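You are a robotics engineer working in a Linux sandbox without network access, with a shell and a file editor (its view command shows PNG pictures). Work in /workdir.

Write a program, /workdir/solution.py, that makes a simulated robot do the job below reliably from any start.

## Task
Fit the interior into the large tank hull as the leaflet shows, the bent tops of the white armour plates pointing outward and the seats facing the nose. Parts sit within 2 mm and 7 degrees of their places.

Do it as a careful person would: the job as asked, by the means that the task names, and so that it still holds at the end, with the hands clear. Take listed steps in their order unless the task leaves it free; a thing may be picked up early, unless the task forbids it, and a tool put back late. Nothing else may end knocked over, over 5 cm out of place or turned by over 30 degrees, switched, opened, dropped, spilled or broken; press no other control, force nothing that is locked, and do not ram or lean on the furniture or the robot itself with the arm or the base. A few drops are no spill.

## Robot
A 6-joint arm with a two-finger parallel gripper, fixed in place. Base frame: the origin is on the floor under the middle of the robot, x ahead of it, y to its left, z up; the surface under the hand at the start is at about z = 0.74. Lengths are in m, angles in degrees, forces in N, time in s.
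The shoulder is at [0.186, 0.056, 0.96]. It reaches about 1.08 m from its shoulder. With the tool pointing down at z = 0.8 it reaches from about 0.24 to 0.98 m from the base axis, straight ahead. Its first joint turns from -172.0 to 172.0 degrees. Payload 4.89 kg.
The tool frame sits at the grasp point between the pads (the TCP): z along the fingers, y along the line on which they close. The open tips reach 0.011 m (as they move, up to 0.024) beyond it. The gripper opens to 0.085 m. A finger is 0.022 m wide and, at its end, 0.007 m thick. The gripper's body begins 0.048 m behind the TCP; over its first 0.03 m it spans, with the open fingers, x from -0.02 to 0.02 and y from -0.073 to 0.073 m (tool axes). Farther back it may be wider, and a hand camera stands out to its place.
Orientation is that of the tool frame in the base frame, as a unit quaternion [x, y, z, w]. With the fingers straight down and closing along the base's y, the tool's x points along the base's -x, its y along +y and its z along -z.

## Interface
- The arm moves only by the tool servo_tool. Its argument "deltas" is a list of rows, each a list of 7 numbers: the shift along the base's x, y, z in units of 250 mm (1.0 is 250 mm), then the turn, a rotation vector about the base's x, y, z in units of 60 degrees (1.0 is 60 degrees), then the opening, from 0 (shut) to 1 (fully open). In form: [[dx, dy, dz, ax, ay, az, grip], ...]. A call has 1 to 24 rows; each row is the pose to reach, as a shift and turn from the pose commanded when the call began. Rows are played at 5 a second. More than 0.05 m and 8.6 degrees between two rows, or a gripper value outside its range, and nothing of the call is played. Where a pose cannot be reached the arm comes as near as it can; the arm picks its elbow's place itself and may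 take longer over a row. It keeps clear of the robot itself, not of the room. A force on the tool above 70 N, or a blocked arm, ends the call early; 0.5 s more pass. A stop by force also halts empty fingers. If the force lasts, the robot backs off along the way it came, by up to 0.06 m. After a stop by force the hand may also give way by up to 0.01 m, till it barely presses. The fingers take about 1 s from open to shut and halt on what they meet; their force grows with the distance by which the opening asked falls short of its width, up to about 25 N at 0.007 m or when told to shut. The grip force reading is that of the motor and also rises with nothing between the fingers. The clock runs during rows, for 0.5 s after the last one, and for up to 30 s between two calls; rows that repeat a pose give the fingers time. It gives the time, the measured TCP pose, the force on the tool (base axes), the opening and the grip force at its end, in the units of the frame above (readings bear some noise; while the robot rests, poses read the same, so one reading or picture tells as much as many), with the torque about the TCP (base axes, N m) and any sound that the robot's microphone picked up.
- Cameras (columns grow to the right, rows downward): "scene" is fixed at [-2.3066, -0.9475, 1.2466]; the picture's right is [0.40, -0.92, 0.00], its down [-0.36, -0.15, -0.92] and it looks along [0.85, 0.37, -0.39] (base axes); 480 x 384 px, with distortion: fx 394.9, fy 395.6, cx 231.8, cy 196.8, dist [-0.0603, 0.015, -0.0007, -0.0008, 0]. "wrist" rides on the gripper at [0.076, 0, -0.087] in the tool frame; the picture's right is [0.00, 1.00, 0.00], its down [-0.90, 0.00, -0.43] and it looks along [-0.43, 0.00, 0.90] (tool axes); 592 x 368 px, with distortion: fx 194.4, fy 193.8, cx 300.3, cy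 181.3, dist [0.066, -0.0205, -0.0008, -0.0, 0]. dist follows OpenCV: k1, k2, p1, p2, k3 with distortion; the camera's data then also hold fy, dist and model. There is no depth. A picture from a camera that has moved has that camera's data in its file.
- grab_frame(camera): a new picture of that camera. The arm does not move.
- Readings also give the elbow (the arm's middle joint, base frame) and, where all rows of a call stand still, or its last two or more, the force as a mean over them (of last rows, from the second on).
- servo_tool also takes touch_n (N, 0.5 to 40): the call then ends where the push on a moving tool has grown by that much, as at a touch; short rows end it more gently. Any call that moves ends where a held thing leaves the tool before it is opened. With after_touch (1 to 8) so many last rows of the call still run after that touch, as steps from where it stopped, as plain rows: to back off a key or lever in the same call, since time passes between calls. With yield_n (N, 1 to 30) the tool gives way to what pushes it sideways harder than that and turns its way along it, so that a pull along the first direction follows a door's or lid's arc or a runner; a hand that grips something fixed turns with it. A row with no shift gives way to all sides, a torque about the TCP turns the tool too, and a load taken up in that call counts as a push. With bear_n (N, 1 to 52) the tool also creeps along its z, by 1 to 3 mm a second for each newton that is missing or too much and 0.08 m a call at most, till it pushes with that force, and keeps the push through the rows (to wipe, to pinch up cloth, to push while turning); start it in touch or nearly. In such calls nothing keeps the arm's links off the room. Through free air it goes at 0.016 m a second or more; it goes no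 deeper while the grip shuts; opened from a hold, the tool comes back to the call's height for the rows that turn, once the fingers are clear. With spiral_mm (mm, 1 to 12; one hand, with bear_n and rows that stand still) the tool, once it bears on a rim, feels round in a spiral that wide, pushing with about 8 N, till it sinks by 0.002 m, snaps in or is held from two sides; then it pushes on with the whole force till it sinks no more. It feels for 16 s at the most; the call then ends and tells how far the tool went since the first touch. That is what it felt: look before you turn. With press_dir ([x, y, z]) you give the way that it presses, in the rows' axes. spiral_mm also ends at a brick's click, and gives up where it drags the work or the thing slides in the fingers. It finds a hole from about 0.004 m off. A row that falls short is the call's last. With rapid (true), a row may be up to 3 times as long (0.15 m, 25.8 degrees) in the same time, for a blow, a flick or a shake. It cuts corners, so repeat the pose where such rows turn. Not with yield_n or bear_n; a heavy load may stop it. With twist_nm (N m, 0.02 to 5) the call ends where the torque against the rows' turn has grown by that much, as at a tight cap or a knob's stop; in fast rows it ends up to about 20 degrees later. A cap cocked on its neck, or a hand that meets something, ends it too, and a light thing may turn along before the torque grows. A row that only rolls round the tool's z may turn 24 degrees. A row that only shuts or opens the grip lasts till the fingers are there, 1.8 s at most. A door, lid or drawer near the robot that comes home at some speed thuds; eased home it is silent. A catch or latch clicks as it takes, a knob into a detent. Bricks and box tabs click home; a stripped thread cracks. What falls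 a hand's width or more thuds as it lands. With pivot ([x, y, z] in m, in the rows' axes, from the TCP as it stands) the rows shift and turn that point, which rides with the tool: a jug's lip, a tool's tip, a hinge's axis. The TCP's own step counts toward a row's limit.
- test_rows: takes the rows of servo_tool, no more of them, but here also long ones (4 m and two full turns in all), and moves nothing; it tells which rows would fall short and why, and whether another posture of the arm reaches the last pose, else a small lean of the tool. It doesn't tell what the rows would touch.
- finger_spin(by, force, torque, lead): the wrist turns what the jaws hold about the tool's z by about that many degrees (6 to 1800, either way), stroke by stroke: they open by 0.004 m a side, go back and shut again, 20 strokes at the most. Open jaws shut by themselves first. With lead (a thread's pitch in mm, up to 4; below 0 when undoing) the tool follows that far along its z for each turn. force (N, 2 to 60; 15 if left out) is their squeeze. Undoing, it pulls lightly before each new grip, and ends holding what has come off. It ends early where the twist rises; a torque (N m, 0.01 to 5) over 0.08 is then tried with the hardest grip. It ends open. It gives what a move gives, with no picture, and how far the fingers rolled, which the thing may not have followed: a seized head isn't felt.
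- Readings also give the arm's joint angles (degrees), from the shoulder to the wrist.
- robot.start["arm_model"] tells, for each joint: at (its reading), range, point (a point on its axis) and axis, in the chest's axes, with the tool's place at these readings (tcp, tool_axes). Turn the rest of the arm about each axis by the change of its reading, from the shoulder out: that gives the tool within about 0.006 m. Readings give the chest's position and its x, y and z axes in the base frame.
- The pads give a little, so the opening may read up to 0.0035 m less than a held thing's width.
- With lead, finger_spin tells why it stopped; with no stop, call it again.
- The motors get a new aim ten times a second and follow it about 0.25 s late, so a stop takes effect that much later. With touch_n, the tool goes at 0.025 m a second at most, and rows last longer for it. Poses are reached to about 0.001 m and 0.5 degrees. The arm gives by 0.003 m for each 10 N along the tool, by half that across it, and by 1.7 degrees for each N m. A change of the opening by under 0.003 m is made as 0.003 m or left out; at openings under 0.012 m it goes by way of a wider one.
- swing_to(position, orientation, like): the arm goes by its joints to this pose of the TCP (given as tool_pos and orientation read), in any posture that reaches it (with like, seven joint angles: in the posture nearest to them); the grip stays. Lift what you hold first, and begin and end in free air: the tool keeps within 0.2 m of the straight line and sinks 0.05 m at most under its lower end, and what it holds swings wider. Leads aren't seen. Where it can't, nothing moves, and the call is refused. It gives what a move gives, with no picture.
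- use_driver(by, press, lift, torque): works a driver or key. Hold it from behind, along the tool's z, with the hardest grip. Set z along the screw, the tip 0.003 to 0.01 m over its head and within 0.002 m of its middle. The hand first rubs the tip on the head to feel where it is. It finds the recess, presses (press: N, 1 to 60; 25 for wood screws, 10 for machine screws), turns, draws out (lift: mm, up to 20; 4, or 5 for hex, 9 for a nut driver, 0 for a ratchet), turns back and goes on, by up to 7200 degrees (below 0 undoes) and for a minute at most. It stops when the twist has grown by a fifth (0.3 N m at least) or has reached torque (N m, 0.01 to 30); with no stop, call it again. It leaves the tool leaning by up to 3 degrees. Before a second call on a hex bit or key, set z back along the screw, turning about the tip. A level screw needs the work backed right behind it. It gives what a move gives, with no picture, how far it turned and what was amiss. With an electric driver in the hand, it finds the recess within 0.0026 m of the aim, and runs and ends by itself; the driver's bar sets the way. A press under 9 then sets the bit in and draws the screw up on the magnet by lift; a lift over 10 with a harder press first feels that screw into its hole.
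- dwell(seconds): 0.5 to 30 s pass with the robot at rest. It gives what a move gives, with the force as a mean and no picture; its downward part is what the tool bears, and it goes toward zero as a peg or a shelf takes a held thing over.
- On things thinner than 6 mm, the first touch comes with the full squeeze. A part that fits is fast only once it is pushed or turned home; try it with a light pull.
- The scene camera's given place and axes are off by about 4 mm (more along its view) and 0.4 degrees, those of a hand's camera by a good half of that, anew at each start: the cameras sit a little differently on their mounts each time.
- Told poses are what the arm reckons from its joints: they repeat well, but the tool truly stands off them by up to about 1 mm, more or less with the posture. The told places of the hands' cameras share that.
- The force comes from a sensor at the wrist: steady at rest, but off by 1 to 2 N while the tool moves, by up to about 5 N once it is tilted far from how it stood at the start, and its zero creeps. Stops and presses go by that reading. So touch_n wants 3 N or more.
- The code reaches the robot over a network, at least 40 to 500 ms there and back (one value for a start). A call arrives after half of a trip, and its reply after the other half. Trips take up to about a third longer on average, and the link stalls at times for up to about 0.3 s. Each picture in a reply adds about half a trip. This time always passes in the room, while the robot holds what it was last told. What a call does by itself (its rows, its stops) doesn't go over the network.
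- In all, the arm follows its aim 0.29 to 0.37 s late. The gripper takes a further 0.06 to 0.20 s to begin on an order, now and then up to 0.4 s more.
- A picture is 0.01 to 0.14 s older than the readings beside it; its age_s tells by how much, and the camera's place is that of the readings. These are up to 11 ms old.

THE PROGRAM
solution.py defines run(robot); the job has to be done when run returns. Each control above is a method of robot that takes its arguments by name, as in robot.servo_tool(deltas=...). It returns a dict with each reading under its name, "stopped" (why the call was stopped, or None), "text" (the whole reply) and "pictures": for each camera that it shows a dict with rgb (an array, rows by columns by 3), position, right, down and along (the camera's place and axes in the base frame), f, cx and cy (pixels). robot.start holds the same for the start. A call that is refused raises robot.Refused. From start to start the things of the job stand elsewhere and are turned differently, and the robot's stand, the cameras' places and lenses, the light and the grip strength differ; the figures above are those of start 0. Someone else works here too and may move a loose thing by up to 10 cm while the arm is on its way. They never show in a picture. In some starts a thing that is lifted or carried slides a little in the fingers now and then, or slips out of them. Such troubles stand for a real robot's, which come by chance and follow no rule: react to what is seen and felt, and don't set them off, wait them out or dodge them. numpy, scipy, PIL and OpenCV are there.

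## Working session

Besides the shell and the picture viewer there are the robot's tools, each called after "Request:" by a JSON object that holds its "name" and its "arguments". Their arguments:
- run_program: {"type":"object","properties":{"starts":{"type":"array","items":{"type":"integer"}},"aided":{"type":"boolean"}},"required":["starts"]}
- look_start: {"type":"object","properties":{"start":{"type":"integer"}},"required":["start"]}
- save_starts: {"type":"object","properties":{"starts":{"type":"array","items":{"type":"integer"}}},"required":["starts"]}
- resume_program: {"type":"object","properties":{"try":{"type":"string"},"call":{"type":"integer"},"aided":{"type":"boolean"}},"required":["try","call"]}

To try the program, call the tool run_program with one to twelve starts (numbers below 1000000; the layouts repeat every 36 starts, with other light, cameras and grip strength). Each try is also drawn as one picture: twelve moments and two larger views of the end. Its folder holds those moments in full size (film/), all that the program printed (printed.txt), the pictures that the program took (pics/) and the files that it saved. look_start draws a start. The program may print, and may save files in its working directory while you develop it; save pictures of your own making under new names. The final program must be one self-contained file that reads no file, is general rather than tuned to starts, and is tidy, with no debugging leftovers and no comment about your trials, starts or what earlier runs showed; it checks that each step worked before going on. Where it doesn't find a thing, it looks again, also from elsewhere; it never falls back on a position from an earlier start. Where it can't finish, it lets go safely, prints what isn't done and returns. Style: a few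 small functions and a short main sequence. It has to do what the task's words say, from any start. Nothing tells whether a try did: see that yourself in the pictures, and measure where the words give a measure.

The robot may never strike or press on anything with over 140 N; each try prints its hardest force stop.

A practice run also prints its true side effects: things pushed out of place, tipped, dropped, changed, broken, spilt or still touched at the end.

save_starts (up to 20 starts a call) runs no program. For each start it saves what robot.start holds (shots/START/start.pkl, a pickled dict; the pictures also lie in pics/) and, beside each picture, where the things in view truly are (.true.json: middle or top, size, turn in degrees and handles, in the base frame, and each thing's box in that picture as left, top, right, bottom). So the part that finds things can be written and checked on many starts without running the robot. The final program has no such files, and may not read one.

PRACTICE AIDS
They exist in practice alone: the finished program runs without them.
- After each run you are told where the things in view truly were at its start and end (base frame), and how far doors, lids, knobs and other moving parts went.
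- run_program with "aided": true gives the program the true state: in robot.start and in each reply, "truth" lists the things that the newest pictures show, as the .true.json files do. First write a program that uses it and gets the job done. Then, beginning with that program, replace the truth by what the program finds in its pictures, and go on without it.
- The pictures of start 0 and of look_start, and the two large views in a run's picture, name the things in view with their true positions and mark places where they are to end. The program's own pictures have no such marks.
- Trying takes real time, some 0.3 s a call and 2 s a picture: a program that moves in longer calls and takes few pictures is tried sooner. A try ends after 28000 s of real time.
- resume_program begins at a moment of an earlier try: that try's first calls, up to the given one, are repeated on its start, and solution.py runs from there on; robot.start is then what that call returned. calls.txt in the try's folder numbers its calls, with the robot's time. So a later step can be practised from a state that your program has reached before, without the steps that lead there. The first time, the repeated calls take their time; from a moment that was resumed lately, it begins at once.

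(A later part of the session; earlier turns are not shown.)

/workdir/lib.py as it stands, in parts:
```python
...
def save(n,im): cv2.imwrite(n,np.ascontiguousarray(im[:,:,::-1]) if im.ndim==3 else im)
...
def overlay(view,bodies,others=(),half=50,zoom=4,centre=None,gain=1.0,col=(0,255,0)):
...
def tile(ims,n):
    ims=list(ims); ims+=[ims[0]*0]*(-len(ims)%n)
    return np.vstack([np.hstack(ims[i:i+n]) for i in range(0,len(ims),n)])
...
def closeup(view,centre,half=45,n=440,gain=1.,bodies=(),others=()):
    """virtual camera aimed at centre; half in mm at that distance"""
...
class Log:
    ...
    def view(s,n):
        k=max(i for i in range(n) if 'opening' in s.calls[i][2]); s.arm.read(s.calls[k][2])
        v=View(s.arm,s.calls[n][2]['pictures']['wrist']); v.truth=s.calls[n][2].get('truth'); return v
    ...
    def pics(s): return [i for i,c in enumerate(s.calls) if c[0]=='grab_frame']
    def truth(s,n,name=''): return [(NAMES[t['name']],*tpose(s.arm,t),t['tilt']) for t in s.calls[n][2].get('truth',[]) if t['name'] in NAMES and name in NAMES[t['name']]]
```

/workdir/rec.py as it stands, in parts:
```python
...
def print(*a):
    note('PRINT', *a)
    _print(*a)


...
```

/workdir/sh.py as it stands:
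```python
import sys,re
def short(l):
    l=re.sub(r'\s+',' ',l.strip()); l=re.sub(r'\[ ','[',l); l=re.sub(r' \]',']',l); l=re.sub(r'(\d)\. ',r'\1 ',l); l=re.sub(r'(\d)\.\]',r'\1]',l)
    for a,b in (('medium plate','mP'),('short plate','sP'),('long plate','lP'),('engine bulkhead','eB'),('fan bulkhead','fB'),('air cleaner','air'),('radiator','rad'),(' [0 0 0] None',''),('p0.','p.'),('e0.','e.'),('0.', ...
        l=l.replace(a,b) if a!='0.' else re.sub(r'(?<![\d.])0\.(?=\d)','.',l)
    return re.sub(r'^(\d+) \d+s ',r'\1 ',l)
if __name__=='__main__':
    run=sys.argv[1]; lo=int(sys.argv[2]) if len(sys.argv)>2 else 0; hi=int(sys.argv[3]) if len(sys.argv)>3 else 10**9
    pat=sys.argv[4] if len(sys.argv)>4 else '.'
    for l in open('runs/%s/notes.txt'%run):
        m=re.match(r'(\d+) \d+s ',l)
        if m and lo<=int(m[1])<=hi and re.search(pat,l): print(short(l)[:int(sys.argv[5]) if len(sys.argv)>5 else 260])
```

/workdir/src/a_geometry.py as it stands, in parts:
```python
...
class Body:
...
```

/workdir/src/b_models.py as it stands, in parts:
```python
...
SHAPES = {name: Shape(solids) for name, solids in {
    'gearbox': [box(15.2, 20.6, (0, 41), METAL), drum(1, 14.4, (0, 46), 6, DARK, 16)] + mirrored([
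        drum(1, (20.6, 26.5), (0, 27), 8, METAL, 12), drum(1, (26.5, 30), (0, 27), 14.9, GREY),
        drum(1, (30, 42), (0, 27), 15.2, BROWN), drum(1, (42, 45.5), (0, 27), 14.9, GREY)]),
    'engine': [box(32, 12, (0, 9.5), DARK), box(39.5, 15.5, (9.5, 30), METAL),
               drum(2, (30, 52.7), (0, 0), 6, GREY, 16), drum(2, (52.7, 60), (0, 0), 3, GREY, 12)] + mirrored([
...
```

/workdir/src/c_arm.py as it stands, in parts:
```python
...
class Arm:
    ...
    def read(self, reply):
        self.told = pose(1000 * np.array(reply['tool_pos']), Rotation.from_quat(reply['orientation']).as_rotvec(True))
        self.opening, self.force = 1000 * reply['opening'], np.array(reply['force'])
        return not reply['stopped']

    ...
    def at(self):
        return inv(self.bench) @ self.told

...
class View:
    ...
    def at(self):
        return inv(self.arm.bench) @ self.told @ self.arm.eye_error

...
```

```bash
cd /workdir && for s in 7 4 11; do echo == $s; python3 sh.py 017_start$s 40 9999 'plan|s F|Err|Ref|drop|wiggle|yield1|bear|spiral|PRINT' 900; done
```

```text
== 7
43 plan <lP [39.7 -146.5 27.2] t4 p.84 e.93> [39,-153 d0 w13 L12 h1 c1.7] [30,46 d8 w13 L11 h0 c1.7] n2
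158 drop -.1>-.1(0s F0 )[y1.6 z.2 t3] 7.2>.0(6s F0 z.2 t4)[y.2 z.2 t1] 7.3>.0(7s F1 z.2 t2)[y1.6 z.2 t4] 7.7>.7(4s F0 z.2 t4)[y1.6 z.2 t4] 8.7>-.1(5s F0 z.2 t0)[y1.6 z.2 t4] 8.0>.5(4s F1 z.2 t3)[y.9 z.2 t4] 7.2>.9(4s F1 z.2 t3)[y.9 z.2 t5] 7.9>.8(4s F1 z.2 t3)[y.9 z.2 t4] 6.7>-.1(4s F0 z.2 t3)[y1.6 z.2 t5]
248 wiggle .1>.1(0s F1 )[y.2 z.2 t1] 7.2>.0(5s F1 )[y1.6 z.2 t1] .0>.0(0s F1 )[y.9 z.2 t2] 8.3>.1(5s F2 )[y3.0 z.2 t3] 7.4>.1(4s F4 )[y.2 z.2 t1] 6.6>-1.5(4s F1 )[y.9 z.2 t1] 7.2>-.4(5s F0 )[y1.6 z.2 t3] 6.9>-.3(4s F3 )[y.9 z.2 t0] 8.1>6.6(4s F1 )[y.9 z.2 t4]
336 yield1 .2>.2(0s F1 )[y.9 z.2 t1] 8.6>.3(4s F2 )[y.9 z.2 t4] 6.7>.3(3s F2 )[y.9 z.2 t4] 7.3>.3(3s F2 )[y.9 z.2 t5] 8.4>.4(4s F4 )[y.9 z.2 t3] 6.1>-1.2(3s F1 )[y.2 z.2 t1] 7.6>-.4(3s F2 )[y1.6 z.2 t3] 7.1>6.8(2s F1 )[y1.6 z.2 t3] 7.5>6.7(3s F1 )[y1.6 z.2 t4]
421 bear -.1>-.1(0s F0 )[y.2 z.2 t1] 6.1>-.2(3s F7 )[y1.6 z.2 t4] 4.0>-2.9(3s F7 )[y.9 z.2 t3] 2.9>-4.7(3s F7 )[y.9 z.2 t3] 3.1>-3.9(3s F7 )[y.9 z.2 t3] 2.7>-4.3(3s F6 )[y.9 z.2 t3] 3.3>-3.7(3s F7 )[y1.6 z.2 t4] 4.4>-1.1(3s F1 )[y.9 z.2 t4] 7.1>6.4(3s F7 )[y.9 z.2 t4]
433 STOPPED stopped in row 3: it sank and bears again, or is held from two sides; the commanded pose is now the measured one []
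451 STOPPED stopped in row 3: it sank and bears again, or is held from two sides; the commanded pose is now the measured one []
469 STOPPED stopped in row 3: it sank and bears again, or is held from two sides; the commanded pose is now the measured one []
478 STOPPED stopped in row 3: it sank and bears again, or is held from two sides; the commanded pose is now the measured one []
487 STOPPED stopped in row 3: it sank and bears again, or is held from two sides; the commanded pose is now the measured one []
496 STOPPED stopped in row 3: it sank and bears again, or is held from two sides; the commanded pose is now the measured one []
502 spiral 6.5>-1.3(18s F5 )[y1.6 z.2 t1] 5.2>-2.2(4s F0 )[y1.6 z.2 t2] 6.7>-1.6(18s F7 )[y.2 z.2 t1] 4.7>-2.5(4s F1 )[y1.6 z.2 t2] 7.4>-2.0(18s F4 )[y.2 z.2 t1] 6.4>-1.6(4s F1 )[y1.6 z.2 t3] 7.4>.1(4s F1 )[y.9 z.2 t2] 7.1>-.2(5s F1 )[y1.6 z.2 t4] 7.6>-.2(4s F0 )[y1.6 z.2 t5]
== 4
43 plan <lP [39.9 -146.8 27] t5 p.86 e.91> [39,-153 d0 w13 L12 h179 c1.7] [30,46 d8 w13 L11 h180 c1.7] n2
169 drop 5.7>.4(6s F1 z.8 t3)[y.9 z.8 t3] 6.5>-.1(7s F1 z.8 t4)[y.9 z.8 t3] 7.3>-.3(6s F1 z.8 t2)[y.9 z.8 t4] 7.6>.1(7s F1 z.8 t4)[y1.6 z.8 t4] 7.3>-.4(7s F1 z.8 t1)[y.9 z.8 t3] 6.9>.7(6s F1 z.8 t3)[y.2 z.8 t1] 3.8>-.2(6s F2 z.8 t3)[y.2 z.8 t2] 7.2>.0(7s F1 z.8 t3)[y.9 z.8 t4] 6.8>.4(6s F1 z.8 t4)[y.9 z.8 t3]
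303 wiggle 6.8>-.1(5s F1 )[y.2 z.8 t4] 7.2>-.1(5s F1 )[y.2 z.8 t1] 7.9>.2(5s F5 )[y.2 z.8 t3] 5.0>-1.5(5s F1 )[y2.3 z.8 t5] 5.9>-.5(5s F1 )[y.2 z.8 t2] 6.6>-.2(5s F2 )[y.2 z.8 t1] 7.3>-.3(4s F3 )[y.2 z.8 t1] 7.2>7.3(4s F2 )[y-.5 z.8 t1] 7.1>6.3(4s F1 )[y1.6 z4.8 t13]
== 11
43 plan <rad [-335.3 20.6 27.4] t0 p.78 e.74> [-335,20 d0 w10 L0 h0 c1.8] [-58,44 d7 w10 L0 h180 c1.8] n2
121 drop -.2>-.2(0s F1 )[y-.1 z1.5 t0] 5.5>.1(4s F1 z1.5 t0)[y-.1 z1.5 t0] -1.7>-1.7(0s F1 )[y-.1 z1.5 t0] -1.5>-1.5(0s F1 )[y-.1 z1.5 t1] -1.4>-1.4(0s F1 )[y-.1 z1.5 t0] -1.9>-1.9(0s F1 )[y-.1 z1.5 t0] -1.4>-1.4(0s F1 )[y-.1 z1.5 t0] -1.7>-1.7(0s F1 )[y-.1 z1.5 t0] -2.3>-2.3(0s F1 )[y-.1 z1.5 t0]
184 wiggle -1.9>-1.9(0s F1 )[y-.1 z1.5 t0] -1.7>-1.7(0s F1 )[y-.1 z1.5 t0] -1.9>-1.9(0s F1 )[y-.1 z1.5 t0] -2.4>-2.4(0s F1 )[y-.1 z1.5 t0] -2.7>-2.7(0s F1 )[y-.1 z1.5 t0] -2.1>-2.1(0s F1 )[y-.1 z1.5 t0] -2.6>-2.6(0s F1 )[y-.1 z1.5 t0] -2.0>-2.0(0s F1 )[y-.1 z1.5 t0] -1.9>-1.9(0s F1 )[y-.1 z1.5 t0]
248 yield1 -2.5>-2.5(0s F1 )[y-.1 z1.5 t0] -2.7>-2.7(0s F1 )[y-.1 z1.5 t0] -2.6>-2.6(0s F1 )[y-.1 z1.5 t0] 9.3>-1.4(4s F1 )[y-.1 z1.5 t0] -2.3>-2.3(0s F1 )[y-.1 z1.5 t0] -1.9>-1.9(0s F1 )[y-.1 z1.5 t0] -2.1>-2.1(0s F1 )[y-.1 z1.5 t0] -2.5>-2.5(0s F1 )[y-.1 z1.5 t0] -2.3>-2.3(0s F1 )[y-.1 z1.5 t0]
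311 bear -2.2>-2.2(0s F1 )[y-.1 z1.5 t0] -1.8>-1.8(0s F1 )[y-.1 z1.5 t0] -2.5>-2.5(0s F1 )[y-.1 z1.5 t0] -2.0>-2.0(0s F1 )[y-.1 z1.5 t0] -1.4>-1.4(0s F1 )[y-.1 z1.5 t0] -1.9>-1.9(0s F1 )[y-.1 z1.5 t0] -1.7>-1.7(0s F1 )[y-.1 z1.5 t0] -2.1>-2.1(0s F1 )[y-.1 z1.5 t0] -2.1>-2.1(0s F1 )[y-.1 z1.5 t0]
374 spiral -1.7>-1.7(0s F1 )[y-.1 z1.5 t0] -1.9>-1.9(0s F1 )[y-.1 z1.5 t0] -2.1>-2.1(0s F1 )[y-.1 z1.5 t0] -1.8>-1.8(0s F1 )[y-.1 z1.5 t0] -1.9>-1.9(0s F1 )[y-.1 z1.5 t0] -2.0>-2.0(0s F0 )[y-.1 z1.5 t0] -2.5>-2.5(0s F0 )[y-.1 z1.5 t0] -2.7>-2.7(0s F1 )[y-.1 z1.5 t0] -2.4>-2.4(0s F1 )[y-.1 z1.5 t0]
```

```bash
cd /workdir && for s in 4 7 11 13 2 9; do echo == $s; python3 sh.py 014_start$s 0 9999 'STOPPED|PRINT' 170; done
```

```text
== 4
275 PRINT the seat is not where it was
377 PRINT the mP is not where it was
479 PRINT the mP did not go into its place
972 STOPPED stopped in row 17: the held thing left the tool; the commanded pose is now the measured one []
974 PRINT the arm was stopped on its way
982 PRINT no way was found to take the sP
986 PRINT no way was found to take the sP
990 PRINT no way was found to take the sP
994 PRINT no way was found to take the sP
998 PRINT no way was found to take the sP
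998 PRINT Traceback (most recent call last):
== 7
616 PRINT the sP was not gripped well
745 PRINT the fingers met something at the mP
754 PRINT the fingers met something at the mP
763 PRINT the fingers met something at the mP
874 PRINT the mP is not where it was
== 11
314 PRINT no way was found to take the eB
318 PRINT no way was found to take the eB
322 PRINT no way was found to take the eB
377 PRINT the lP was not gripped well
562 PRINT the mP did not go into its place
716 STOPPED None ['heard: thud']
717 PRINT ath), **options)
== 13
71 STOPPED stopped in row 5: the held thing left the tool; the commanded pose is now the measured one []
73 PRINT the arm was stopped on its way
327 PRINT no way was found to take the eB
331 PRINT no way was found to take the eB
335 PRINT no way was found to take the eB
339 PRINT no way was found to take the eB
343 PRINT no way was found to take the eB
448 STOPPED stopped in row 5: the held thing left the tool; the commanded pose is now the measured one []
450 PRINT the arm was stopped on its way
556 PRINT no way was found to take the lP
568 PRINT no way was found to take the lP
577 PRINT the fingers met something at the lP
581 PRINT no way was found to take the lP
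589 PRINT no way was found to take the lP
667 PRINT no way was found to take the lP
667 PRINT Traceback (most recent call last):
== 2
356 PRINT no way was found to take the lP
360 PRINT no way was found to take the lP
426 PRINT the lP did not go into its place
478 PRINT no way was found to take the lP
482 PRINT no way was found to take the lP
486 PRINT no way was found to take the lP
486 PRINT Traceback (most recent call last):
== 9
239 PRINT the seat is not where it was
368 PRINT the fingers met something at the mP
373 PRINT ath), **options)
```

```bash
cd /workdir && python3 sh.py 014_start4 955 985 . 230; echo; python3 sh.py 014_start13 60 80 . 230; echo;  python3 sh.py 014_start13 435 560 . 200
```

```text
955 pushed [-.5 .6 5.5] [.9 .5 .7]
957 landed [-.9 0] [.2 -.3 5.6] [0 1.2 -1.3]
958 pushed [-1.2 .1 -1.5] [-.7 .9 .6]
964 check <sP [124.9 -50.3 55.5] t0 p.87 e.77> -> <sP [125.4 -52.6 55.5] t3 p.93 e.61> <mP [119.7 -57.1 55.9] t5 p.90 e.66>
964 plan <mP [119.7 -57.1 55.9] t5 p.90 e.66> [120,-55 d0 w13 L11 h176 c1.8] [-190,-153 d10 w13 L11 h0 c1.7] n3 [8.5 8.5 0] None
967 before <mP [119.7 -57.1 55.9] t5 p.90 e.66> <mP [120.3 -56.1 55.3] t1 p.84 e.73> <mP [120.2 -56.1 55.3] t1 p.83 e.68>
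968 reached [-.7 .6 -1] [1 .1 .1]
971 lifted True 12.80 13.30 [.4 0 -.7]
972 STOPPED stopped in row 17: the held thing left the tool; the commanded pose is now the measured one []
974 PRINT the arm was stopped on its way
978 check <mP [-44.5 -97.2 30.6] t11 p.90 e.66> -> <mP [-43.7 -97.5 29] t9 p.13 e.23> <sP [-50.5 -85.3 45.3] t80 p.74 e.55>
982 check <sP [-50.2 -86.5 47.3] t80 p.84 e.70> -> <sP [-49.6 -86.5 49.3] t81 p.81 e.65> <mP [-56.5 -76.4 45.4] t54 p.65 e.49>
982 PRINT no way was found to take the sP

60 check <gearbox [-143.2 .6 54.6] t0 p.83 e.71> -> <gearbox [-143.2 .8 54.1] t0 p.84 e.72> <gearbox [-143.6 .6 54.8] t1 p.82 e.67>
60 SEATED <gearbox [-143.2 .8 54.1] t0 p.84 e.72> [-.2 .8 -.9] [0 -.1 -.1]
64 check <engine [-417.3 -47.8 27.1] t10 p.79 e.86> -> <engine [-417.5 -47.5 27.5] t10 p.84 e.88> <engine [-417.7 -47.1 29.5] t6 p.77 e.52>
64 plan <engine [-417.5 -47.5 27.5] t10 p.84 e.88> [-412,-47 d0 w46 L10 h-20 c1.6] [-58,0 d5 w46 L0 h0 c1.6] n2
66 before <engine [-417.5 -47.5 27.5] t10 p.84 e.88> <engine [-417.6 -47.7 27.4] t10 p.87 e.82> <engine [-417.7 -47.9 27.3] t10 p.88 e.84>
67 reached [.1 .6 -.6] [.4 .7 .1]
70 lifted True 45.80 45.50 [.9 1.3 -1.5]
71 STOPPED stopped in row 5: the held thing left the tool; the commanded pose is now the measured one []
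73 PRINT the arm was stopped on its way
77 check <rad [-334.9 21.2 27.1] t1 p.78 e.80> -> <rad [-335.2 21.2 27.8] t0 p.80 e.88>
77 check <engine [-373.2 -41.3 34.1] t9 p.84 e.88> -> <engine [-372.6 -41 33.4] t10 p-.37 e.16> <engine [-405.5 -70.9 29.9] t15 p.81 e.81>

436 check <mP [81.9 50.3 55.4] t0 p.85 e.91> -> <mP [82.3 50.3 55.8] t0 p.91 e.97> <mP [82.3 50.3 55.8] t0 p.91 e.97>
436 SEATED <mP [82.3 50.3 55.8] t0 p.91 e.97> [-.7 -.1 -1.2] [-0 .1 -.4]
440 check <sP [173.1 -202.1 5.1] t104 p.90 e.85> -> <sP [172.7 -202.2 4.3] t102 p.93 e.89> <sP [172.7 -202.2 4.3] t102 p.93 e.88>
440 plan <sP [172.7 -202.2 4.3] t102 p.93 e.89> [172,-173 d0 w30 L57 h88 c3.7] [-40,-153 d10 w30 L45 h-90 c5.6] [-40,-153 d10 w13 L0 h-0 c1.7] [126,46 d8 w13 L0 h180 c1.7] n4
443 before <sP [172.7 -202.2 4.3] t102 p.93 e.89> <sP [172.7 -202.2 4.3] t103 p.87 e.88> <sP [172.7 -202.3 4.3] t103 p.78 e.85>
444 reached [-1 .8 -.6] [.8 -4.4 -.9]
447 lifted True 30 30.10 [1.1 -4.5 -.8]
448 STOPPED stopped in row 5: the held thing left the tool; the commanded pose is now the measured one []
450 PRINT the arm was stopped on its way
454 check <sP [166.5 -200.8 5] t102 p.93 e.89> -> <sP [166.7 -202.2 3.1] t100 p.18 e.27> <sP [160.3 -218.1 2.8] t97 p.82 e.80>
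454 plan <sP [160.3 -218.1 2.8] t97 p.82 e.80> [173,-193 d0 w30 L41 h-122 c4.6] [-40,-153 d10 w30 L56 h90 c5.1] [-40,-153 d10 w13 L11 h-180 c1.8] [126,46 d8 w13 L11 h0 c1.8] n4
457 before <sP [160.3 -218.1 2.8] t97 p.82 e.80> <sP [160.3 -218.1 3] t97 p.72 e.83> <sP [160.4 -218 3.1] t97 p.44 e.96>
458 reached [1.1 .1 -.4] [.8 -2.3 -.8]
461 lifted True 30 30.10 [1.2 -2.7 -1.5]
464 in hand <sP [-39.9 -158.5 97.3] t0 p.79 e.90> <sP [-39.9 -157.9 95.4] t0 p.80 e.96> [-1.5 .1 1.5] -.11 30.10
465 hover [-.8 1 -.2]
467 landed [0 0] [.6 .1 .9] [.7 -4.7 .8]
473 check <mP [-94.3 -203.5 4.5] t96 p.86 e.79> -> <mP [-94.2 -204.1 4.4] t96 p.91 e.96>
473 check <sP [-39.5 -157.4 28.9] t0 p.82 e.80> -> <sP [-39.1 -157.8 27.4] t1 p.79 e.87> <mP [-44.6 -157.7 27.7] t2 p.44 e.72>
473 plan <sP [-39.1 -157.8 27.4] t1 p.79 e.87> [-39,-153 d0 w13 L12 h179 c1.7] [126,46 d8 w13 L11 h0 c1.8] n2
475 before <sP [-39.1 -157.8 27.4] t1 p.79 e.87> <sP [-39.1 -157.8 27.2] t1 p.85 e.89> <sP [-39.1 -157.8 27.2] t0 p.89 e.97>
476 reached [0 -0 .3] [0 -.8 .6]
479 lifted True 12.80 12.90 [.5 -.1 .5]
482 in hand <sP [125.8 50.1 126.5] t0 p.53 e.85> <sP [126.2 50.2 123.2] t2 p.52 e.85> [-.3 0 3.3] 1.63 12.90
483 hover [-.1 .2 0]
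485 landed [0 0] [.1 .1 4.3] [.4 1 -1]
486 pushed [.3 .2 -1.5] [.8 .9 -.1]
492 check <sP [126.2 50.6 55.5] t0 p.79 e.87> -> <sP [126 50.1 55.3] t1 p.93 e.93> <mP [122.6 50.3 55.4] t1 p.79 e.71>
492 SEATED <sP [126 50.1 55.3] t1 p.93 e.93> [-0 -.3 -1.7] [-.7 -.2 -0]
496 check <lP [-190.1 -159.5 27.1] t5 p.78 e.89> -> <lP [-190 -160.6 27.5] t6 p.75 e.73> <lP [-190 -160.5 26.5] t7 p.81 e.87>
496 plan <lP [-190 -160.5 26.5] t7 p.81 e.87> [-189,-152 d0 w13 L13 h-179 c1.7] [30,-46 d8 w13 L11 h-180 c1.7] n2
499 before <lP [-190 -160.5 26.5] t7 p.81 e.87> <lP [-190 -160.4 26.7] t8 p.80 e.90> <lP [-190 -160.3 26.7] t7 p.92 e.95>
500 reached [-.7 0 -.5] [-.1 -1 1.1]
503 lifted True 12.80 13.30 [-.9 -1.2 .1]
505 in hand <lP [30.3 -51 127.2] t0 p.71 e.82> <lP [29.9 -51 121.2] t1 p.69 e.79> [-.7 0 5.9] 1.14 13.30
506 hover [-.4 .5 0]
508 landed [0 0] [.7 0 -1.4] [0 .2 2.2]
514 check <lP [30.5 -50.5 55.5] t0 p.81 e.87> -> <lP [29.6 -50.1 54.8] t1 p.93 e.47> <lP [29.7 -49.3 60.2] t6 p1.01 e.57>
514 plan <lP [29.7 -49.3 60.2] t6 p1.01 e.57> [29,-50 d0 w13 L12 h-4 c1.7] [30,-46 d8 w13 L11 h-180 c1.7] n2
517 before <lP [29.7 -49.3 60.2] t6 p1.01 e.57> <lP [29.5 -50.4 58.7] t6 p.98 e.70> <lP [29.6 -50.4 58.7] t6 p.98 e.69>
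518 reached [.1 -.4 -.3] [0 .5 -.3]
521 lifted True 12.80 13.30 [.2 .2 -1.2]
524 in hand <lP [29.8 -50.5 126.9] t0 p.63 e.44> <lP [36.6 -50.5 120.2] t9 p.63 e.55> [-7.9 -0 5.3] -9.55 13.30
525 hover [-.2 .1 .2]
527 landed [0 0] [-.2 .4 2] [0 -.2 1.3]
528 pushed [.1 .6 1.7] [1 .5 7.4]
534 check <lP [30.1 -49.8 58.7] t0 p1.01 e.57> -> <lP [30.2 -50.9 59.7] t4 p.85 e.68> <lP [32.2 -39 58.7] t18 p.88 e.51>
534 plan <lP [30.2 -50.9 59.7] t4 p.85 e.68> [29,-48 d0 w13 L11 h1 c1.7] [30,-46 d8 w13 L11 h-0 c1.7] n2
537 before <lP [30.2 -50.9 59.7] t4 p.85 e.68> <lP [30.2 -50.1 59.2] t3 p.84 e.65> <lP [30.1 -49.9 59.2] t3 p.88 e.67>
538 reached [-.1 .3 -.2] [.1 .5 -.4]
541 lifted True 12.80 13.30 [.5 1 -1]
543 in hand <lP [29.9 -50.7 126.7] t0 p.74 e.45> <lP [29.8 -50.7 123.6] t1 p.67 e.63> [-.7 .1 3] 1.18 13.30
544 hover [.7 .2 .2]
546 landed [0 0] [-.6 .3 -.7] [.7 .4 1]
552 check <lP [29.3 -50.2 56.3] t0 p.85 e.68> -> <lP [29.6 -49.9 56] t1 p.55 e.38> <lP [29.9 -27.6 40.1] t92 p.79 e.50>
556 check <lP [26.9 -32 61.2] t173 p1.08 e.49> -> <lP [27.6 -31.9 61.3] t174 p.92 e.53> <lP [28.2 -37.3 61] t172 p.97 e.49>
556 PRINT no way was found to take the lP
560 check <lP [28.2 -37.3 61] t172 p.97 e.49> -> <lP [29 -36.7 61.4] t172 p.99 e.39> <lP [24.9 -28.2 46.2] t92 p.78 e.43>
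```

```bash
cd /workdir && cat > t.py <<'E'
from lib import *
ims=[]
for run,n,c in (('014_start13',552,(30,-50,55)),('014_start4',964,(126,-50,55)),('014_start4',982,(-50,-86,47))):
    L=Log(run); P=[k for k in L.pics() if k<=n][-2:]
    for k in P:
        v=L.view(k); ims.append(closeup(v,c,70,480))
    print([ (t[0],t[1].round(1),t[2],t[3]) for t in L.truth(P[-1]) if norm(t[1]-c)<40])
save('v/a.png',tile([ims[i] for i in (0,2,4,1,3,5)],3))
E
python3 t.py
```

```text
[('long plate', array([ 29.6, -40. ,  51.7]), 0.0, 30)]
[('seat', array([120.7, -20.8,  50.9]), 0.0, 0), ('short plate', array([124.3, -52.6,  56.9]), -180.0, 5)]
[('short plate', array([-49.7, -86.6,  57.9]), -91.0, 81)]
```

View /workdir/v/a.png

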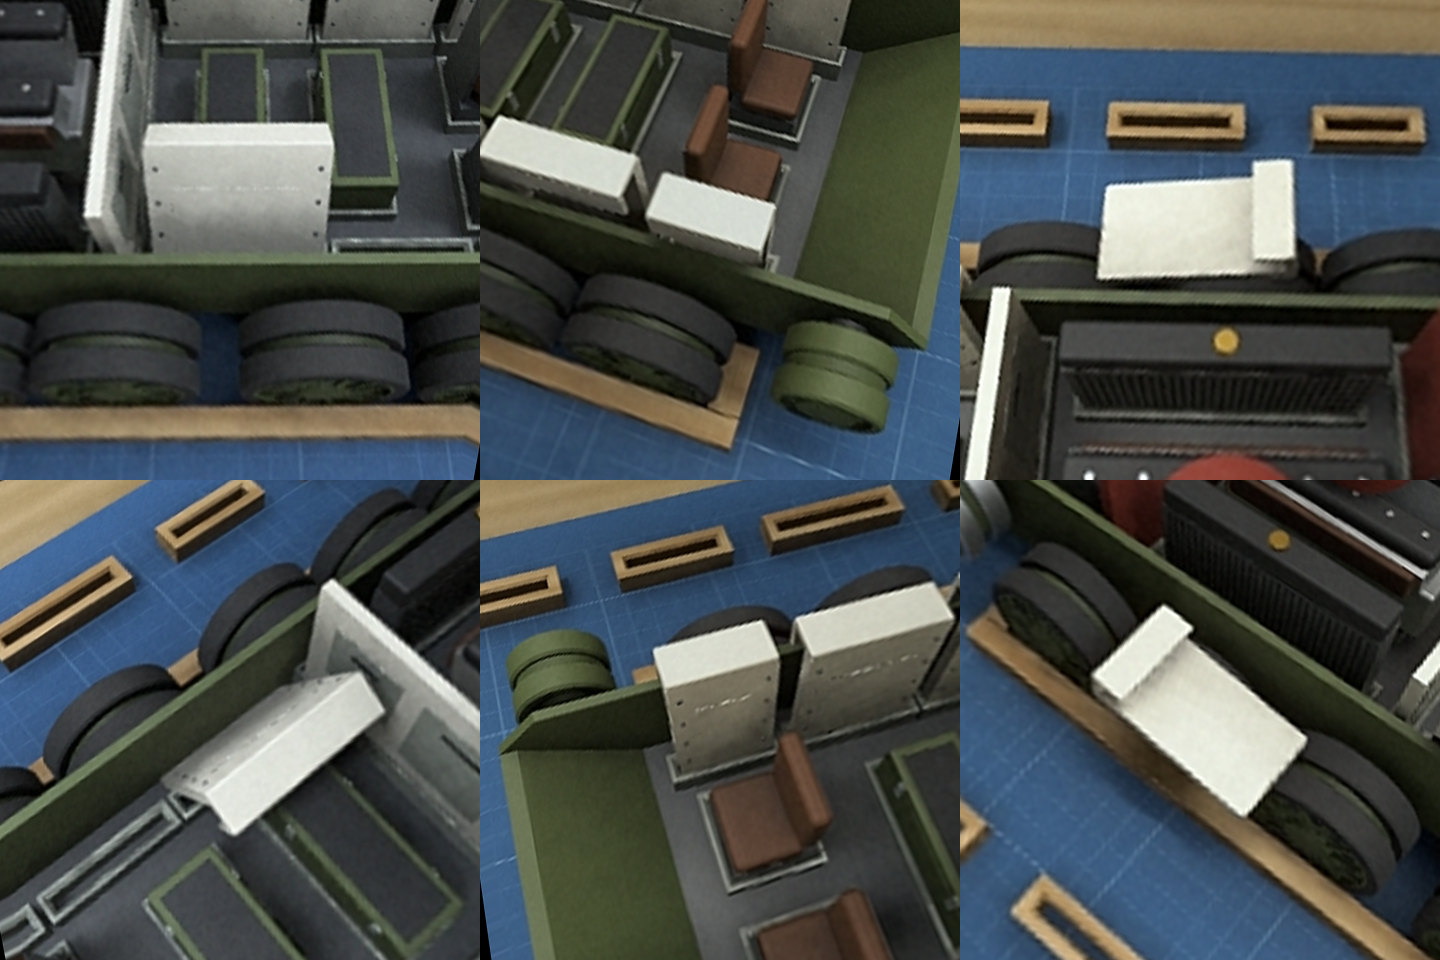

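```bash
cd /workdir && python3 sh.py 014_start4 385 412 . 200; python3 sh.py 014_start4 470 500 . 200; echo; python3 sh.py 014_start11 472 497 . 200;  python3 sh.py 014_start11 556 580 . 200
cat > t.py <<'E'
from lib import *
ims=[]
for run,n in (('014_start4',400),('014_start11',486),('014_start2',367)):
    L=Log(run); k=[k for k in L.pics() if k<=n][-1]
    v=L.view(k); nt=[x for x in L.notes if x[0]==k and x[1]=='in hand'][0]; b=Body(SHAPES[nt[2][0][0]],nt[2][0][1])
    ims.append(overlay(v,[b],half=80,zoom=3))
    print(k,b.middle,[ (t[0],t[1].round(1),t[2],t[3]) for t in L.truth(k) if norm(t[1]-b.middle)<30])
save('v/a.png',tile(ims,3))
E
python3 t.py
```

```text
385 reached [-.7 .2 -.2] [-.8 1.3 -.7]
388 lifted True 40 40.20 [-.9 1.1 -1.5]
391 in hand <mP [41 -157.9 97.3] t0 p.27 e.97> <mP [41 -157.4 97.1] t1 p.29 e.99> [.2 -0 .8] -.71 40.20
392 hover [-.3 .3 -.1]
394 landed [0 0] [-.4 .6 9] [-1.3 1.3 -.1]
395 pushed [.9 .1 .6] [-1.1 1.1 1.3]
401 check <mP [40.9 -157.5 28.5] t0 p.83 e.90> -> <mP [40.9 -158.1 27.7] t2 p.77 e.86> <mP [41.2 -152.7 28.5] t12 p.75 e.73>
401 plan <mP [40.9 -158.1 27.7] t2 p.77 e.86> [40,-153 d0 w13 L2 h-180 c1.6] [83,46 d8 w13 L0 h0 c1.9] n2
403 before <mP [40.9 -158.1 27.7] t2 p.77 e.86> <mP [40.8 -158.1 27.4] t1 p.84 e.84> <mP [40.8 -158.1 27.4] t1 p.97 e.84>
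404 reached [-.8 .4 .2] [.4 0 .1]
407 lifted True 12.80 12.90 [.6 .2 -.6]
410 in hand <mP [83.9 50.1 126.8] t1 p.65 e.76> <mP [82.7 50 124.6] t2 p.66 e.74> [-1.1 -.1 2.3] -1.78 12.90
411 hover [-.8 .3 .3]
470 pushed [1.6 .2 4.9] [2.9 1.1 -.3]
472 landed [1.8 .9] [1.4 .3 4.8] [2.3 1.6 .6]
473 pushed [1.5 .2 4.8] [2.3 1.8 .9]
479 PRINT the mP did not go into its place
483 check <mP [41.1 -158.7 28.1] t1 p.77 e.86> -> <mP [41.2 -159 28.2] t1 p.52 e.34> <mP [41.3 -160.3 27.1] t8 p.71 e.94>
483 plan <mP [41.3 -160.3 27.1] t8 p.71 e.94> [41,-152 d0 w13 L8 h180 c1.9] [83,46 d8 w13 L0 h0 c1.8] n2
485 before <mP [41.3 -160.3 27.1] t8 p.71 e.94> <mP [41.3 -160.3 27.1] t8 p.74 e.92> <mP [41.3 -160.3 27] t7 p.87 e.92>
486 reached [-1 -.1 -.8] [-.7 1.3 .7]
489 lifted True 12.80 13.30 [0 -.1 -.9]
492 in hand <mP [83.4 50.3 127.2] t0 p.64 e.80> <mP [83.7 50.3 126.9] t1 p.65 e.83> [.4 -.1 .3] -.71 13.30
493 hover [-.1 -.3 -.7]
495 landed [0 0] [0 -.1 5.7] [.2 .7 -.2]
496 pushed [.1 0 5.3] [.4 .2 -.9]
498 landed [-.9 0] [-1 .1 5.5] [.5 .7 0]
499 pushed [-1 .1 -1.2] [-.4 -.1 .5]

474 in hand <mP [40.3 -147.4 97.9] t0 p-.23 e.91> <mP [40.3 -146.9 98] t0 p-.21 e.87> [.7 0 -.2] -.14 40.00
475 hover [.5 -1 .7]
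477 landed [0 0] [-.6 -.9 9.3] [-.2 .7 1.3]
479 landed [-.9 0] [-.9 .1 10.1] [-.5 .4 1.5]
481 landed [0 -.9] [.4 -1.1 .5] [-.2 .5 2.8]
487 check <sP [15.8 -204.3 4.5] t79 p.91 e.91> -> <sP [16.1 -204.4 4.6] t79 p.93 e.94>
487 check <mP [40.4 -149.7 28.5] t0 p.96 e.74> -> <mP [39.9 -150.4 28] t2 p-.13 e.19> <mP [32.7 -145.1 31] t18 p.71 e.69>
487 plan <mP [32.7 -145.1 31] t18 p.71 e.69> [24,-152 d0 w13 L18 h179 c1.7] [83,46 d8 w13 L0 h180 c1.8] n2
489 before <mP [32.7 -145.1 31] t18 p.71 e.69> <mP [32.6 -145.7 31.1] t19 p.72 e.56> <mP [32.6 -145.5 31.1] t19 p.78 e.51>
490 reached [-1.1 .6 .2] [-1.1 .2 .8]
493 lifted True 12.80 13.30 [-1.3 .6 -.5]
495 in hand <mP [83 50.6 126.5] t0 p1.08 e.35> <mP [89.2 50.6 124.6] t9 p1.13 e.49> [-6.2 .1 1.9] -9.51 12.70
496 hover [-.3 -0 .6]
556 landed [1.8 .9] [1.5 .7 5.5] [.2 .3 1.2]
557 pushed [1.6 .6 5.5] [.5 .9 1.9]
562 PRINT the mP did not go into its place
566 check <sP [16.1 -204.4 4.6] t79 p.93 e.94> -> <sP [16.2 -205 4.5] t79 p.91 e.95>
566 check <mP [33 -146.4 30.7] t19 p.71 e.69> -> <mP [32.4 -146.9 30.2] t22 p.41 e.28> <mP [46.7 -150.2 28.1] t17 p.75 e.54>
566 plan <mP [46.7 -150.2 28.1] t17 p.75 e.54> [48,-153 d0 w13 L18 h178 c2.0] [83,46 d8 w13 L11 h0 c1.8] n2
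568 before <mP [46.7 -150.2 28.1] t17 p.75 e.54> <mP [46.6 -150.7 28.1] t18 p.75 e.61> <mP [46.6 -150.7 28.1] t18 p.75 e.76>
569 reached [-.3 .2 -.6] [.1 -.2 1.8]
572 lifted True 12.80 13.30 [-.2 .5 .4]
575 in hand <mP [82.9 50.6 126.5] t0 p.53 e.60> <mP [82.9 50.5 123.1] t0 p.53 e.56> [-.6 -0 3.3] .41 13.30
576 hover [-.2 -.3 .1]
578 landed [0 0] [.2 -.3 1.1] [.9 0 1.2]Traceback (most recent call last):
  File "/workdir/t.py", line 5, in <module>
    v=L.view(k); nt=[x for x in L.notes if x[0]==k and x[1]=='in hand'][0]; b=Body(SHAPES[nt[2][0][0]],nt[2][0][1])
                    ~~~~~~~~~~~~~~~~~~~~~~~~~~~~~~~~~~~~~~~~~~~~~~~~~~~^^^
IndexError: list index out of range
```

View /workdir/v/a.png

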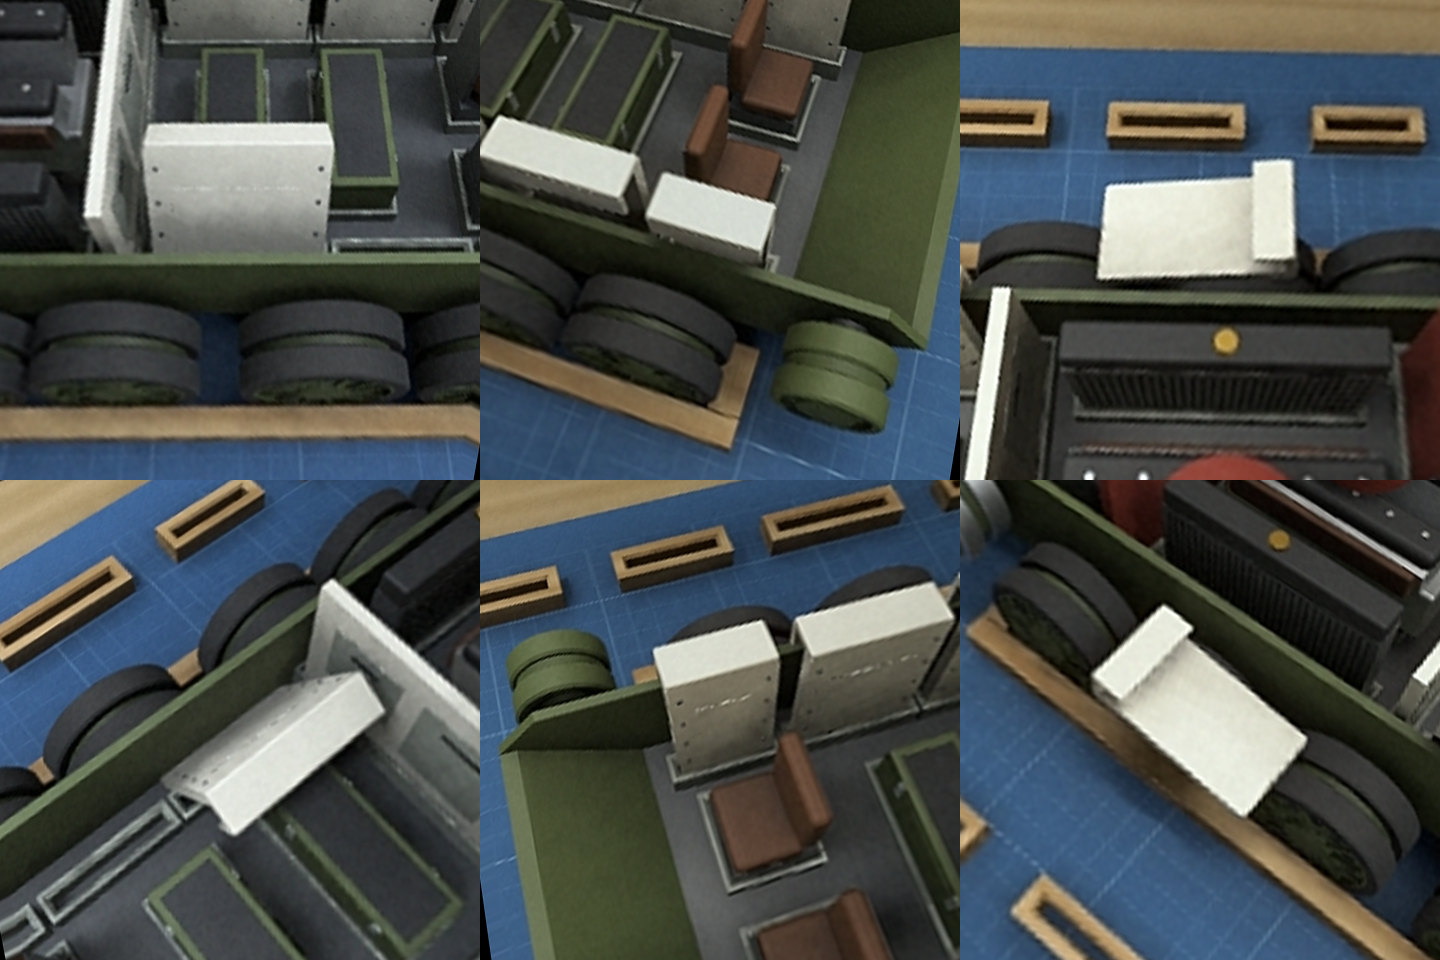

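```bash
cd /workdir && python3 sh.py 014_start4 411 425 . 200; python3 sh.py 014_start11 496 505 . 200
cat > t.py <<'E'
from lib import *
ims=[]
for run,n in (('014_start4',410),('014_start11',495),('014_start4',492)):
    L=Log(run); k=[k for k in L.pics() if k<=n][-1]
    v=L.view(k); nt=[x for x in L.notes if x[0]==k and x[1]=='in hand'][0]; b=Body(SHAPES[nt[2][0][0]],nt[2][0][1])
    ims.append(overlay(v,[b],half=60,zoom=4))
    print(k,b.middle,[ (t[0],t[1].round(1),t[2],t[3]) for t in L.truth(k) if norm(t[1]-b.middle)<30])
L=Log('014_start11')
for k in [k for k in L.pics() if k<=489][-3:]:
    ims.append(closeup(L.view(k),(40,-150,28),60,480)); print([ (t[0],t[1].round(1),t[2],t[3]) for t in L.truth(k) if norm(t[1]-(40,-150,28))<30])
save('v/a.png',tile(ims,3))
E
python3 t.py
```

```text
411 hover [-.8 .3 .3]
413 landed [0 0] [.1 -.1 12] [.9 .2 -.6]
415 landed [-.9 0] [-.8 .8 4.7] [.8 .4 .7]
416 pushed [-.9 .5 4.6] [.5 .4 .4]
418 landed [0 -.9] [-.2 -.7 4.9] [1 .1 1.3]
419 pushed [-.3 -.5 5] [0 .6 1.2]
421 landed [0 .9] [.3 .1 4.8] [.8 .8 .1]
422 pushed [.3 .1 4.8] [.5 .7 .4]
424 landed [.9 0] [.3 .3 4.9] [.8 1.1 .6]
425 pushed [.2 .2 4.9] [1.4 .8 1]
496 hover [-.3 -0 .6]
498 landed [0 0] [.1 .2 12] [.2 .1 0]
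500 landed [-.9 0] [-1.1 .2 12.1] [-.3 .2 -.2]
502 landed [0 -.9] [-.1 -.3 6.6] [.8 -.1 1]
503 pushed [-.1 -.2 6.5] [.5 .6 1.4]
505 landed [0 .9] [-.1 .3 6.5] [.4 .7 1.8]
410 [ 83.86  50.08 126.82] [('medium plate', array([ 83.2,  50.6, 126.9]), 0.0, 2)]
495 [ 83.01  50.63 126.47] [('medium plate', array([ 90.2,  51.2, 126.4]), 0.0, 17)]
492 [ 83.42  50.29 127.17] [('medium plate', array([ 83.2,  50.6, 127.9]), 0.0, 0)]
[('medium plate', array([  40.1, -146.2,   28.4]), 0.0, 7)]
[('medium plate', array([  40.1, -146.2,   28.4]), 0.0, 7)]
[('medium plate', array([  40.1, -146.2,   28.4]), 0.0, 7)]
```

View /workdir/v/a.png

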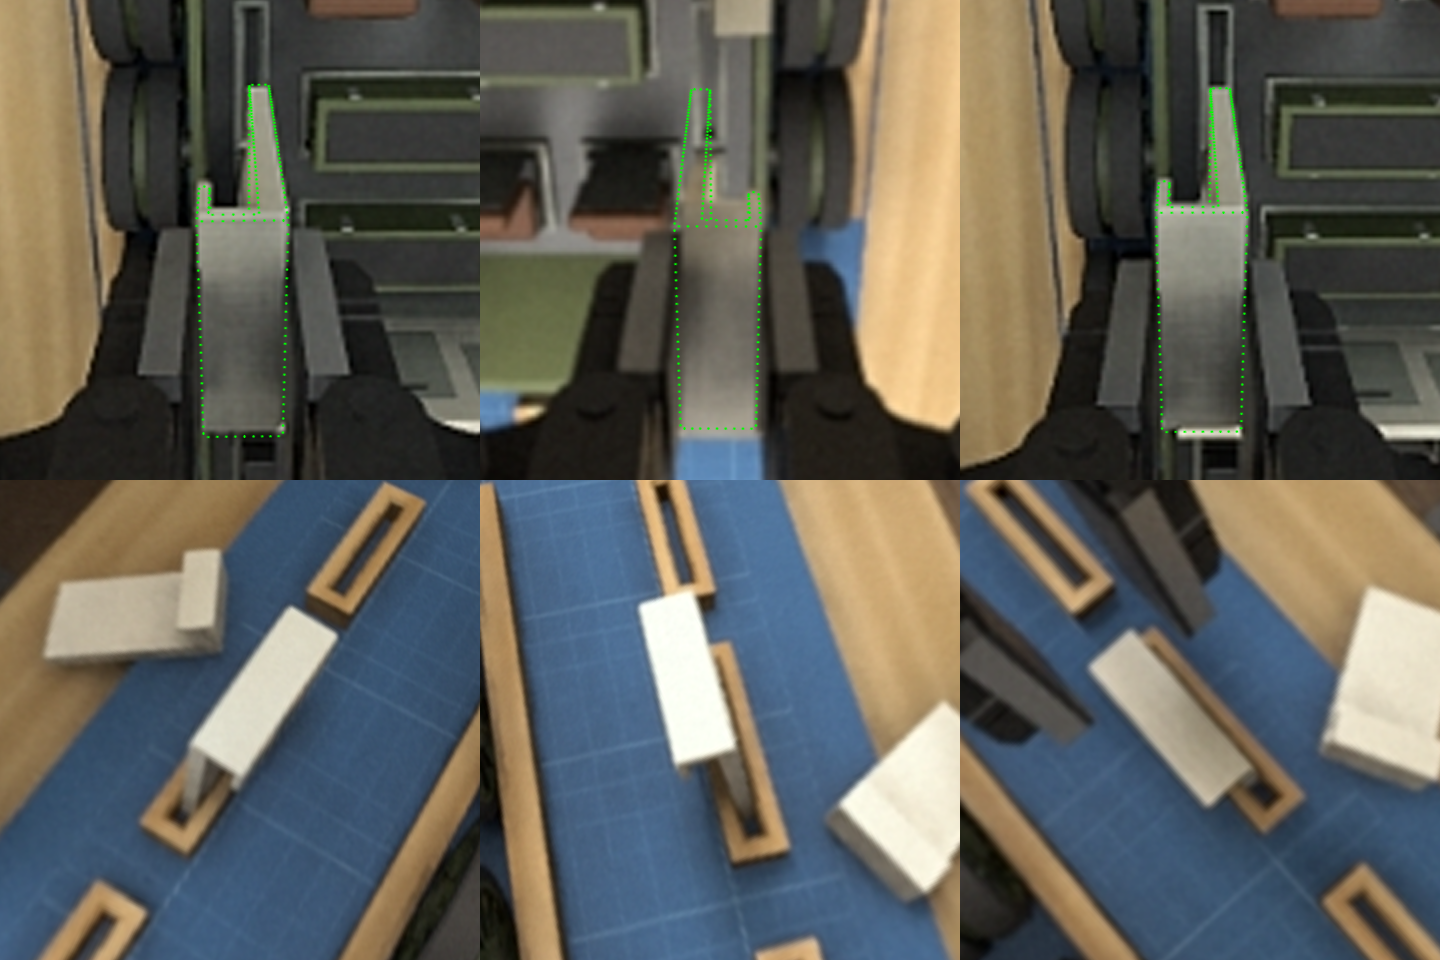

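```bash
cd /workdir && cat > t.py <<'E'
from lib import *
for run,ns in (('014_start4',(411,412,413,414,415,416)),('014_start11',(496,497,498,499,500))):
    L=Log(run)
    for n in ns:
        name,kw,r,_=L.calls[n]; L.arm.read(r)
        print(n,len(kw['deltas']),(np.array(kw['deltas'][-1][:3])*250).round(1),L.arm.at[:3,3].round(1),r['time_s'],r['force'],r['torque'],r['stopped'])
E
python3 t.py; python3 sh.py 014_start2 355 375 . 200; grep -c landed runs/014_start*/notes.txt; cat runs/014_start*/notes.txt | grep 'landed \[ *0\. *0\.\]' | sed 's/.*landed \[[^]]*\] \[\([^]]*\)\].*/\1/' | awk '{printf "%s ", $3}'
```

```text
411 5 [  0.9   0.2 -57.9] [ 83.   50.7 107.1] 858.9 [0.1, 0.8, 0.5] [-0.11, 0.01, 0.0] None
412 2 [-0.8 -0.3  1.5] [ 84.   50.1 108.1] 860.1 [-0.1, 0.6, 0.2] [-0.08, -0.01, -0.01] None
413 2 [  0.3  -0.  -15.3] [ 83.8  50.1 106.8] 861.2 [0.9, 0.2, -0.6] [-0.01, 0.1, 0.0] stopped in row 2: the force on the tool changed by as much as was asked; the commanded pose now lies on the row's line, as far along as the tool got
414 2 [0.9 0.5 1.5] [ 82.7  50.7 109.1] 862.4 [-0.2, 0.3, -1.1] [-0.03, -0.01, -0.01] None
415 2 [ -0.3   0.1 -16.3] [82.9 51.1 99.5] 863.8 [0.8, 0.4, 0.7] [-0.08, 0.07, -0.01] stopped in row 2: the force on the tool changed by as much as was asked; the commanded pose now lies on the row's line, as far along as the tool got
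416 2 [-0.4  0.5 -6.7] [83.1 51.  99.4] 865.1 [0.5, 0.4, 0.4] [-0.07, 0.06, 0.0] stopped in row 2: the force on the tool changed by as much as was asked; the commanded pose now lies on the row's line, as far along as the tool got
496 5 [ -0.1   0.2 -57.5] [ 81.6  50.4 107.3] 1187.4 [-0.1, 0.6, 1.0] [-0.08, 0.0, -0.01] None
497 2 [-0.2 -0.2  1.5] [ 81.5  50.4 108. ] 1188.7 [-0.1, 0.0, 0.3] [-0.01, -0.01, -0.01] None
498 2 [ -0.3  -0.2 -15.3] [ 82.2  50.6 106.7] 1190.0 [0.2, 0.1, 0.0] [-0.04, 0.03, -0.02] stopped in row 2: the force on the tool changed by as much as was asked; the commanded pose now lies on the row's line, as far along as the tool got
499 2 [0.7 1.  1.5] [ 81.1  50.4 108.1] 1191.3 [-0.2, 0.3, -0.2] [-0.07, -0.01, -0.04] None
500 2 [  0.1   0.1 -15.4] [ 81.   50.6 106.8] 1192.6 [-0.3, 0.2, -0.2] [-0.03, -0.04, -0.03] stopped in row 2: the force on the tool changed by as much as was asked; the commanded pose now lies on the row's line, as far along as the tool got
356 check <lP [24.6 32.4 45.9] t88 p.89 e.53> -> <lP [23.8 33.2 46] t91 p.74 e.51> <lP [24.3 36.4 58.6] t85 p.83 e.40>
356 PRINT no way was found to take the lP
360 check <lP [23.8 33.2 46] t91 p.74 e.51> -> <lP [24.4 32 46.4] t90 p.71 e.54> <lP [26.2 37.7 56.4] t93 p.86 e.41>
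360 PRINT no way was found to take the lP
364 check <lP [24.4 32 46.4] t90 p.71 e.54> -> <lP [24.4 32.5 46.8] t90 p.80 e.38> <lP [27.2 40.9 55.7] t147 p.81 e.43>
368 check <lP [-190.3 -159.2 27.2] t4 p.75 e.91> -> <lP [-190 -160.1 25.7] t5 p.88 e.77> <lP [-190.1 -160.6 27.3] t7 p.89 e.90>
368 plan <lP [-190.1 -160.6 27.3] t7 p.89 e.90> [-190,-152 d0 w13 L7 h-180 c1.8] [30,46 d8 w13 L0 h0 c1.9] n2
370 before <lP [-190.1 -160.6 27.3] t7 p.89 e.90> <lP [-190.1 -160.5 27.2] t7 p.90 e.93> <lP [-190.1 -160.5 27.2] t7 p.96 e.98>
371 reached [.5 .2 -.4] [-.5 .3 .4]
374 lifted True 12.80 12.80 [-.4 .9 -.3]
runs/014_start11/notes.txt:51
runs/014_start13/notes.txt:23
runs/014_start2/notes.txt:52
runs/014_start4/notes.txt:93
runs/014_start7/notes.txt:61
runs/014_start9/notes.txt:23
2.7 -0.7 -0.6 4.4 4.7 -0.4 -1.3 -1.3 -0.4 -1. 2.1 0.8 -0.2 -1. 5.4 5.3 0.1 5.7 0.4 9.3 12. 1.1 6.4 6.6 -1.5 -0.2 -1.1 1. -0.4 -1.4 -0.2 -1.2 4.4 -0.6 3.4 -0.1 4.4 1.1 6.5 0.8 4.7 8.7 6. 0.9 4.3 -1.4 2. -0.7 3.4 2.7 -0.3 4.9 -0.8 3.2 2.4 3.2 2.8 5.3 6. 5.4 5.8 -0.1 15.9 14.8 -0.5 -1.5 -0.7 5. -1.1 6.8 4.7 3.5 3. 3.5 4.3 -0.4 6. -1.6 9. 12. 5.7 -0.3 7.9 5.8 5.1 10.4 -0. 8.6 5.6 5.5 6.1 6. 5.7 6. 6.2 6.4 7.2 0.3 -1.8 5.7 -0.5 3.4 -0.4 -1.5 8.8 4.6 4.7 3.5 -0.5 2.8 -1.4 -0.3 5.4 6.2 7.2 5.4 5.4 5.8 5.2 0.4 1.1 6.4 0.1 -0.5 5.7 -1. 4.4 -1.9 9.2 5.5 5.8 0.3 0.8 6.2 6. -1.4 -0.9 1. 5.7 6.3 3.4 3.2 -0.7 5.2 3.9 7.1 2.7 3.7 3.7 3. -1.2 5.5 5. 
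```

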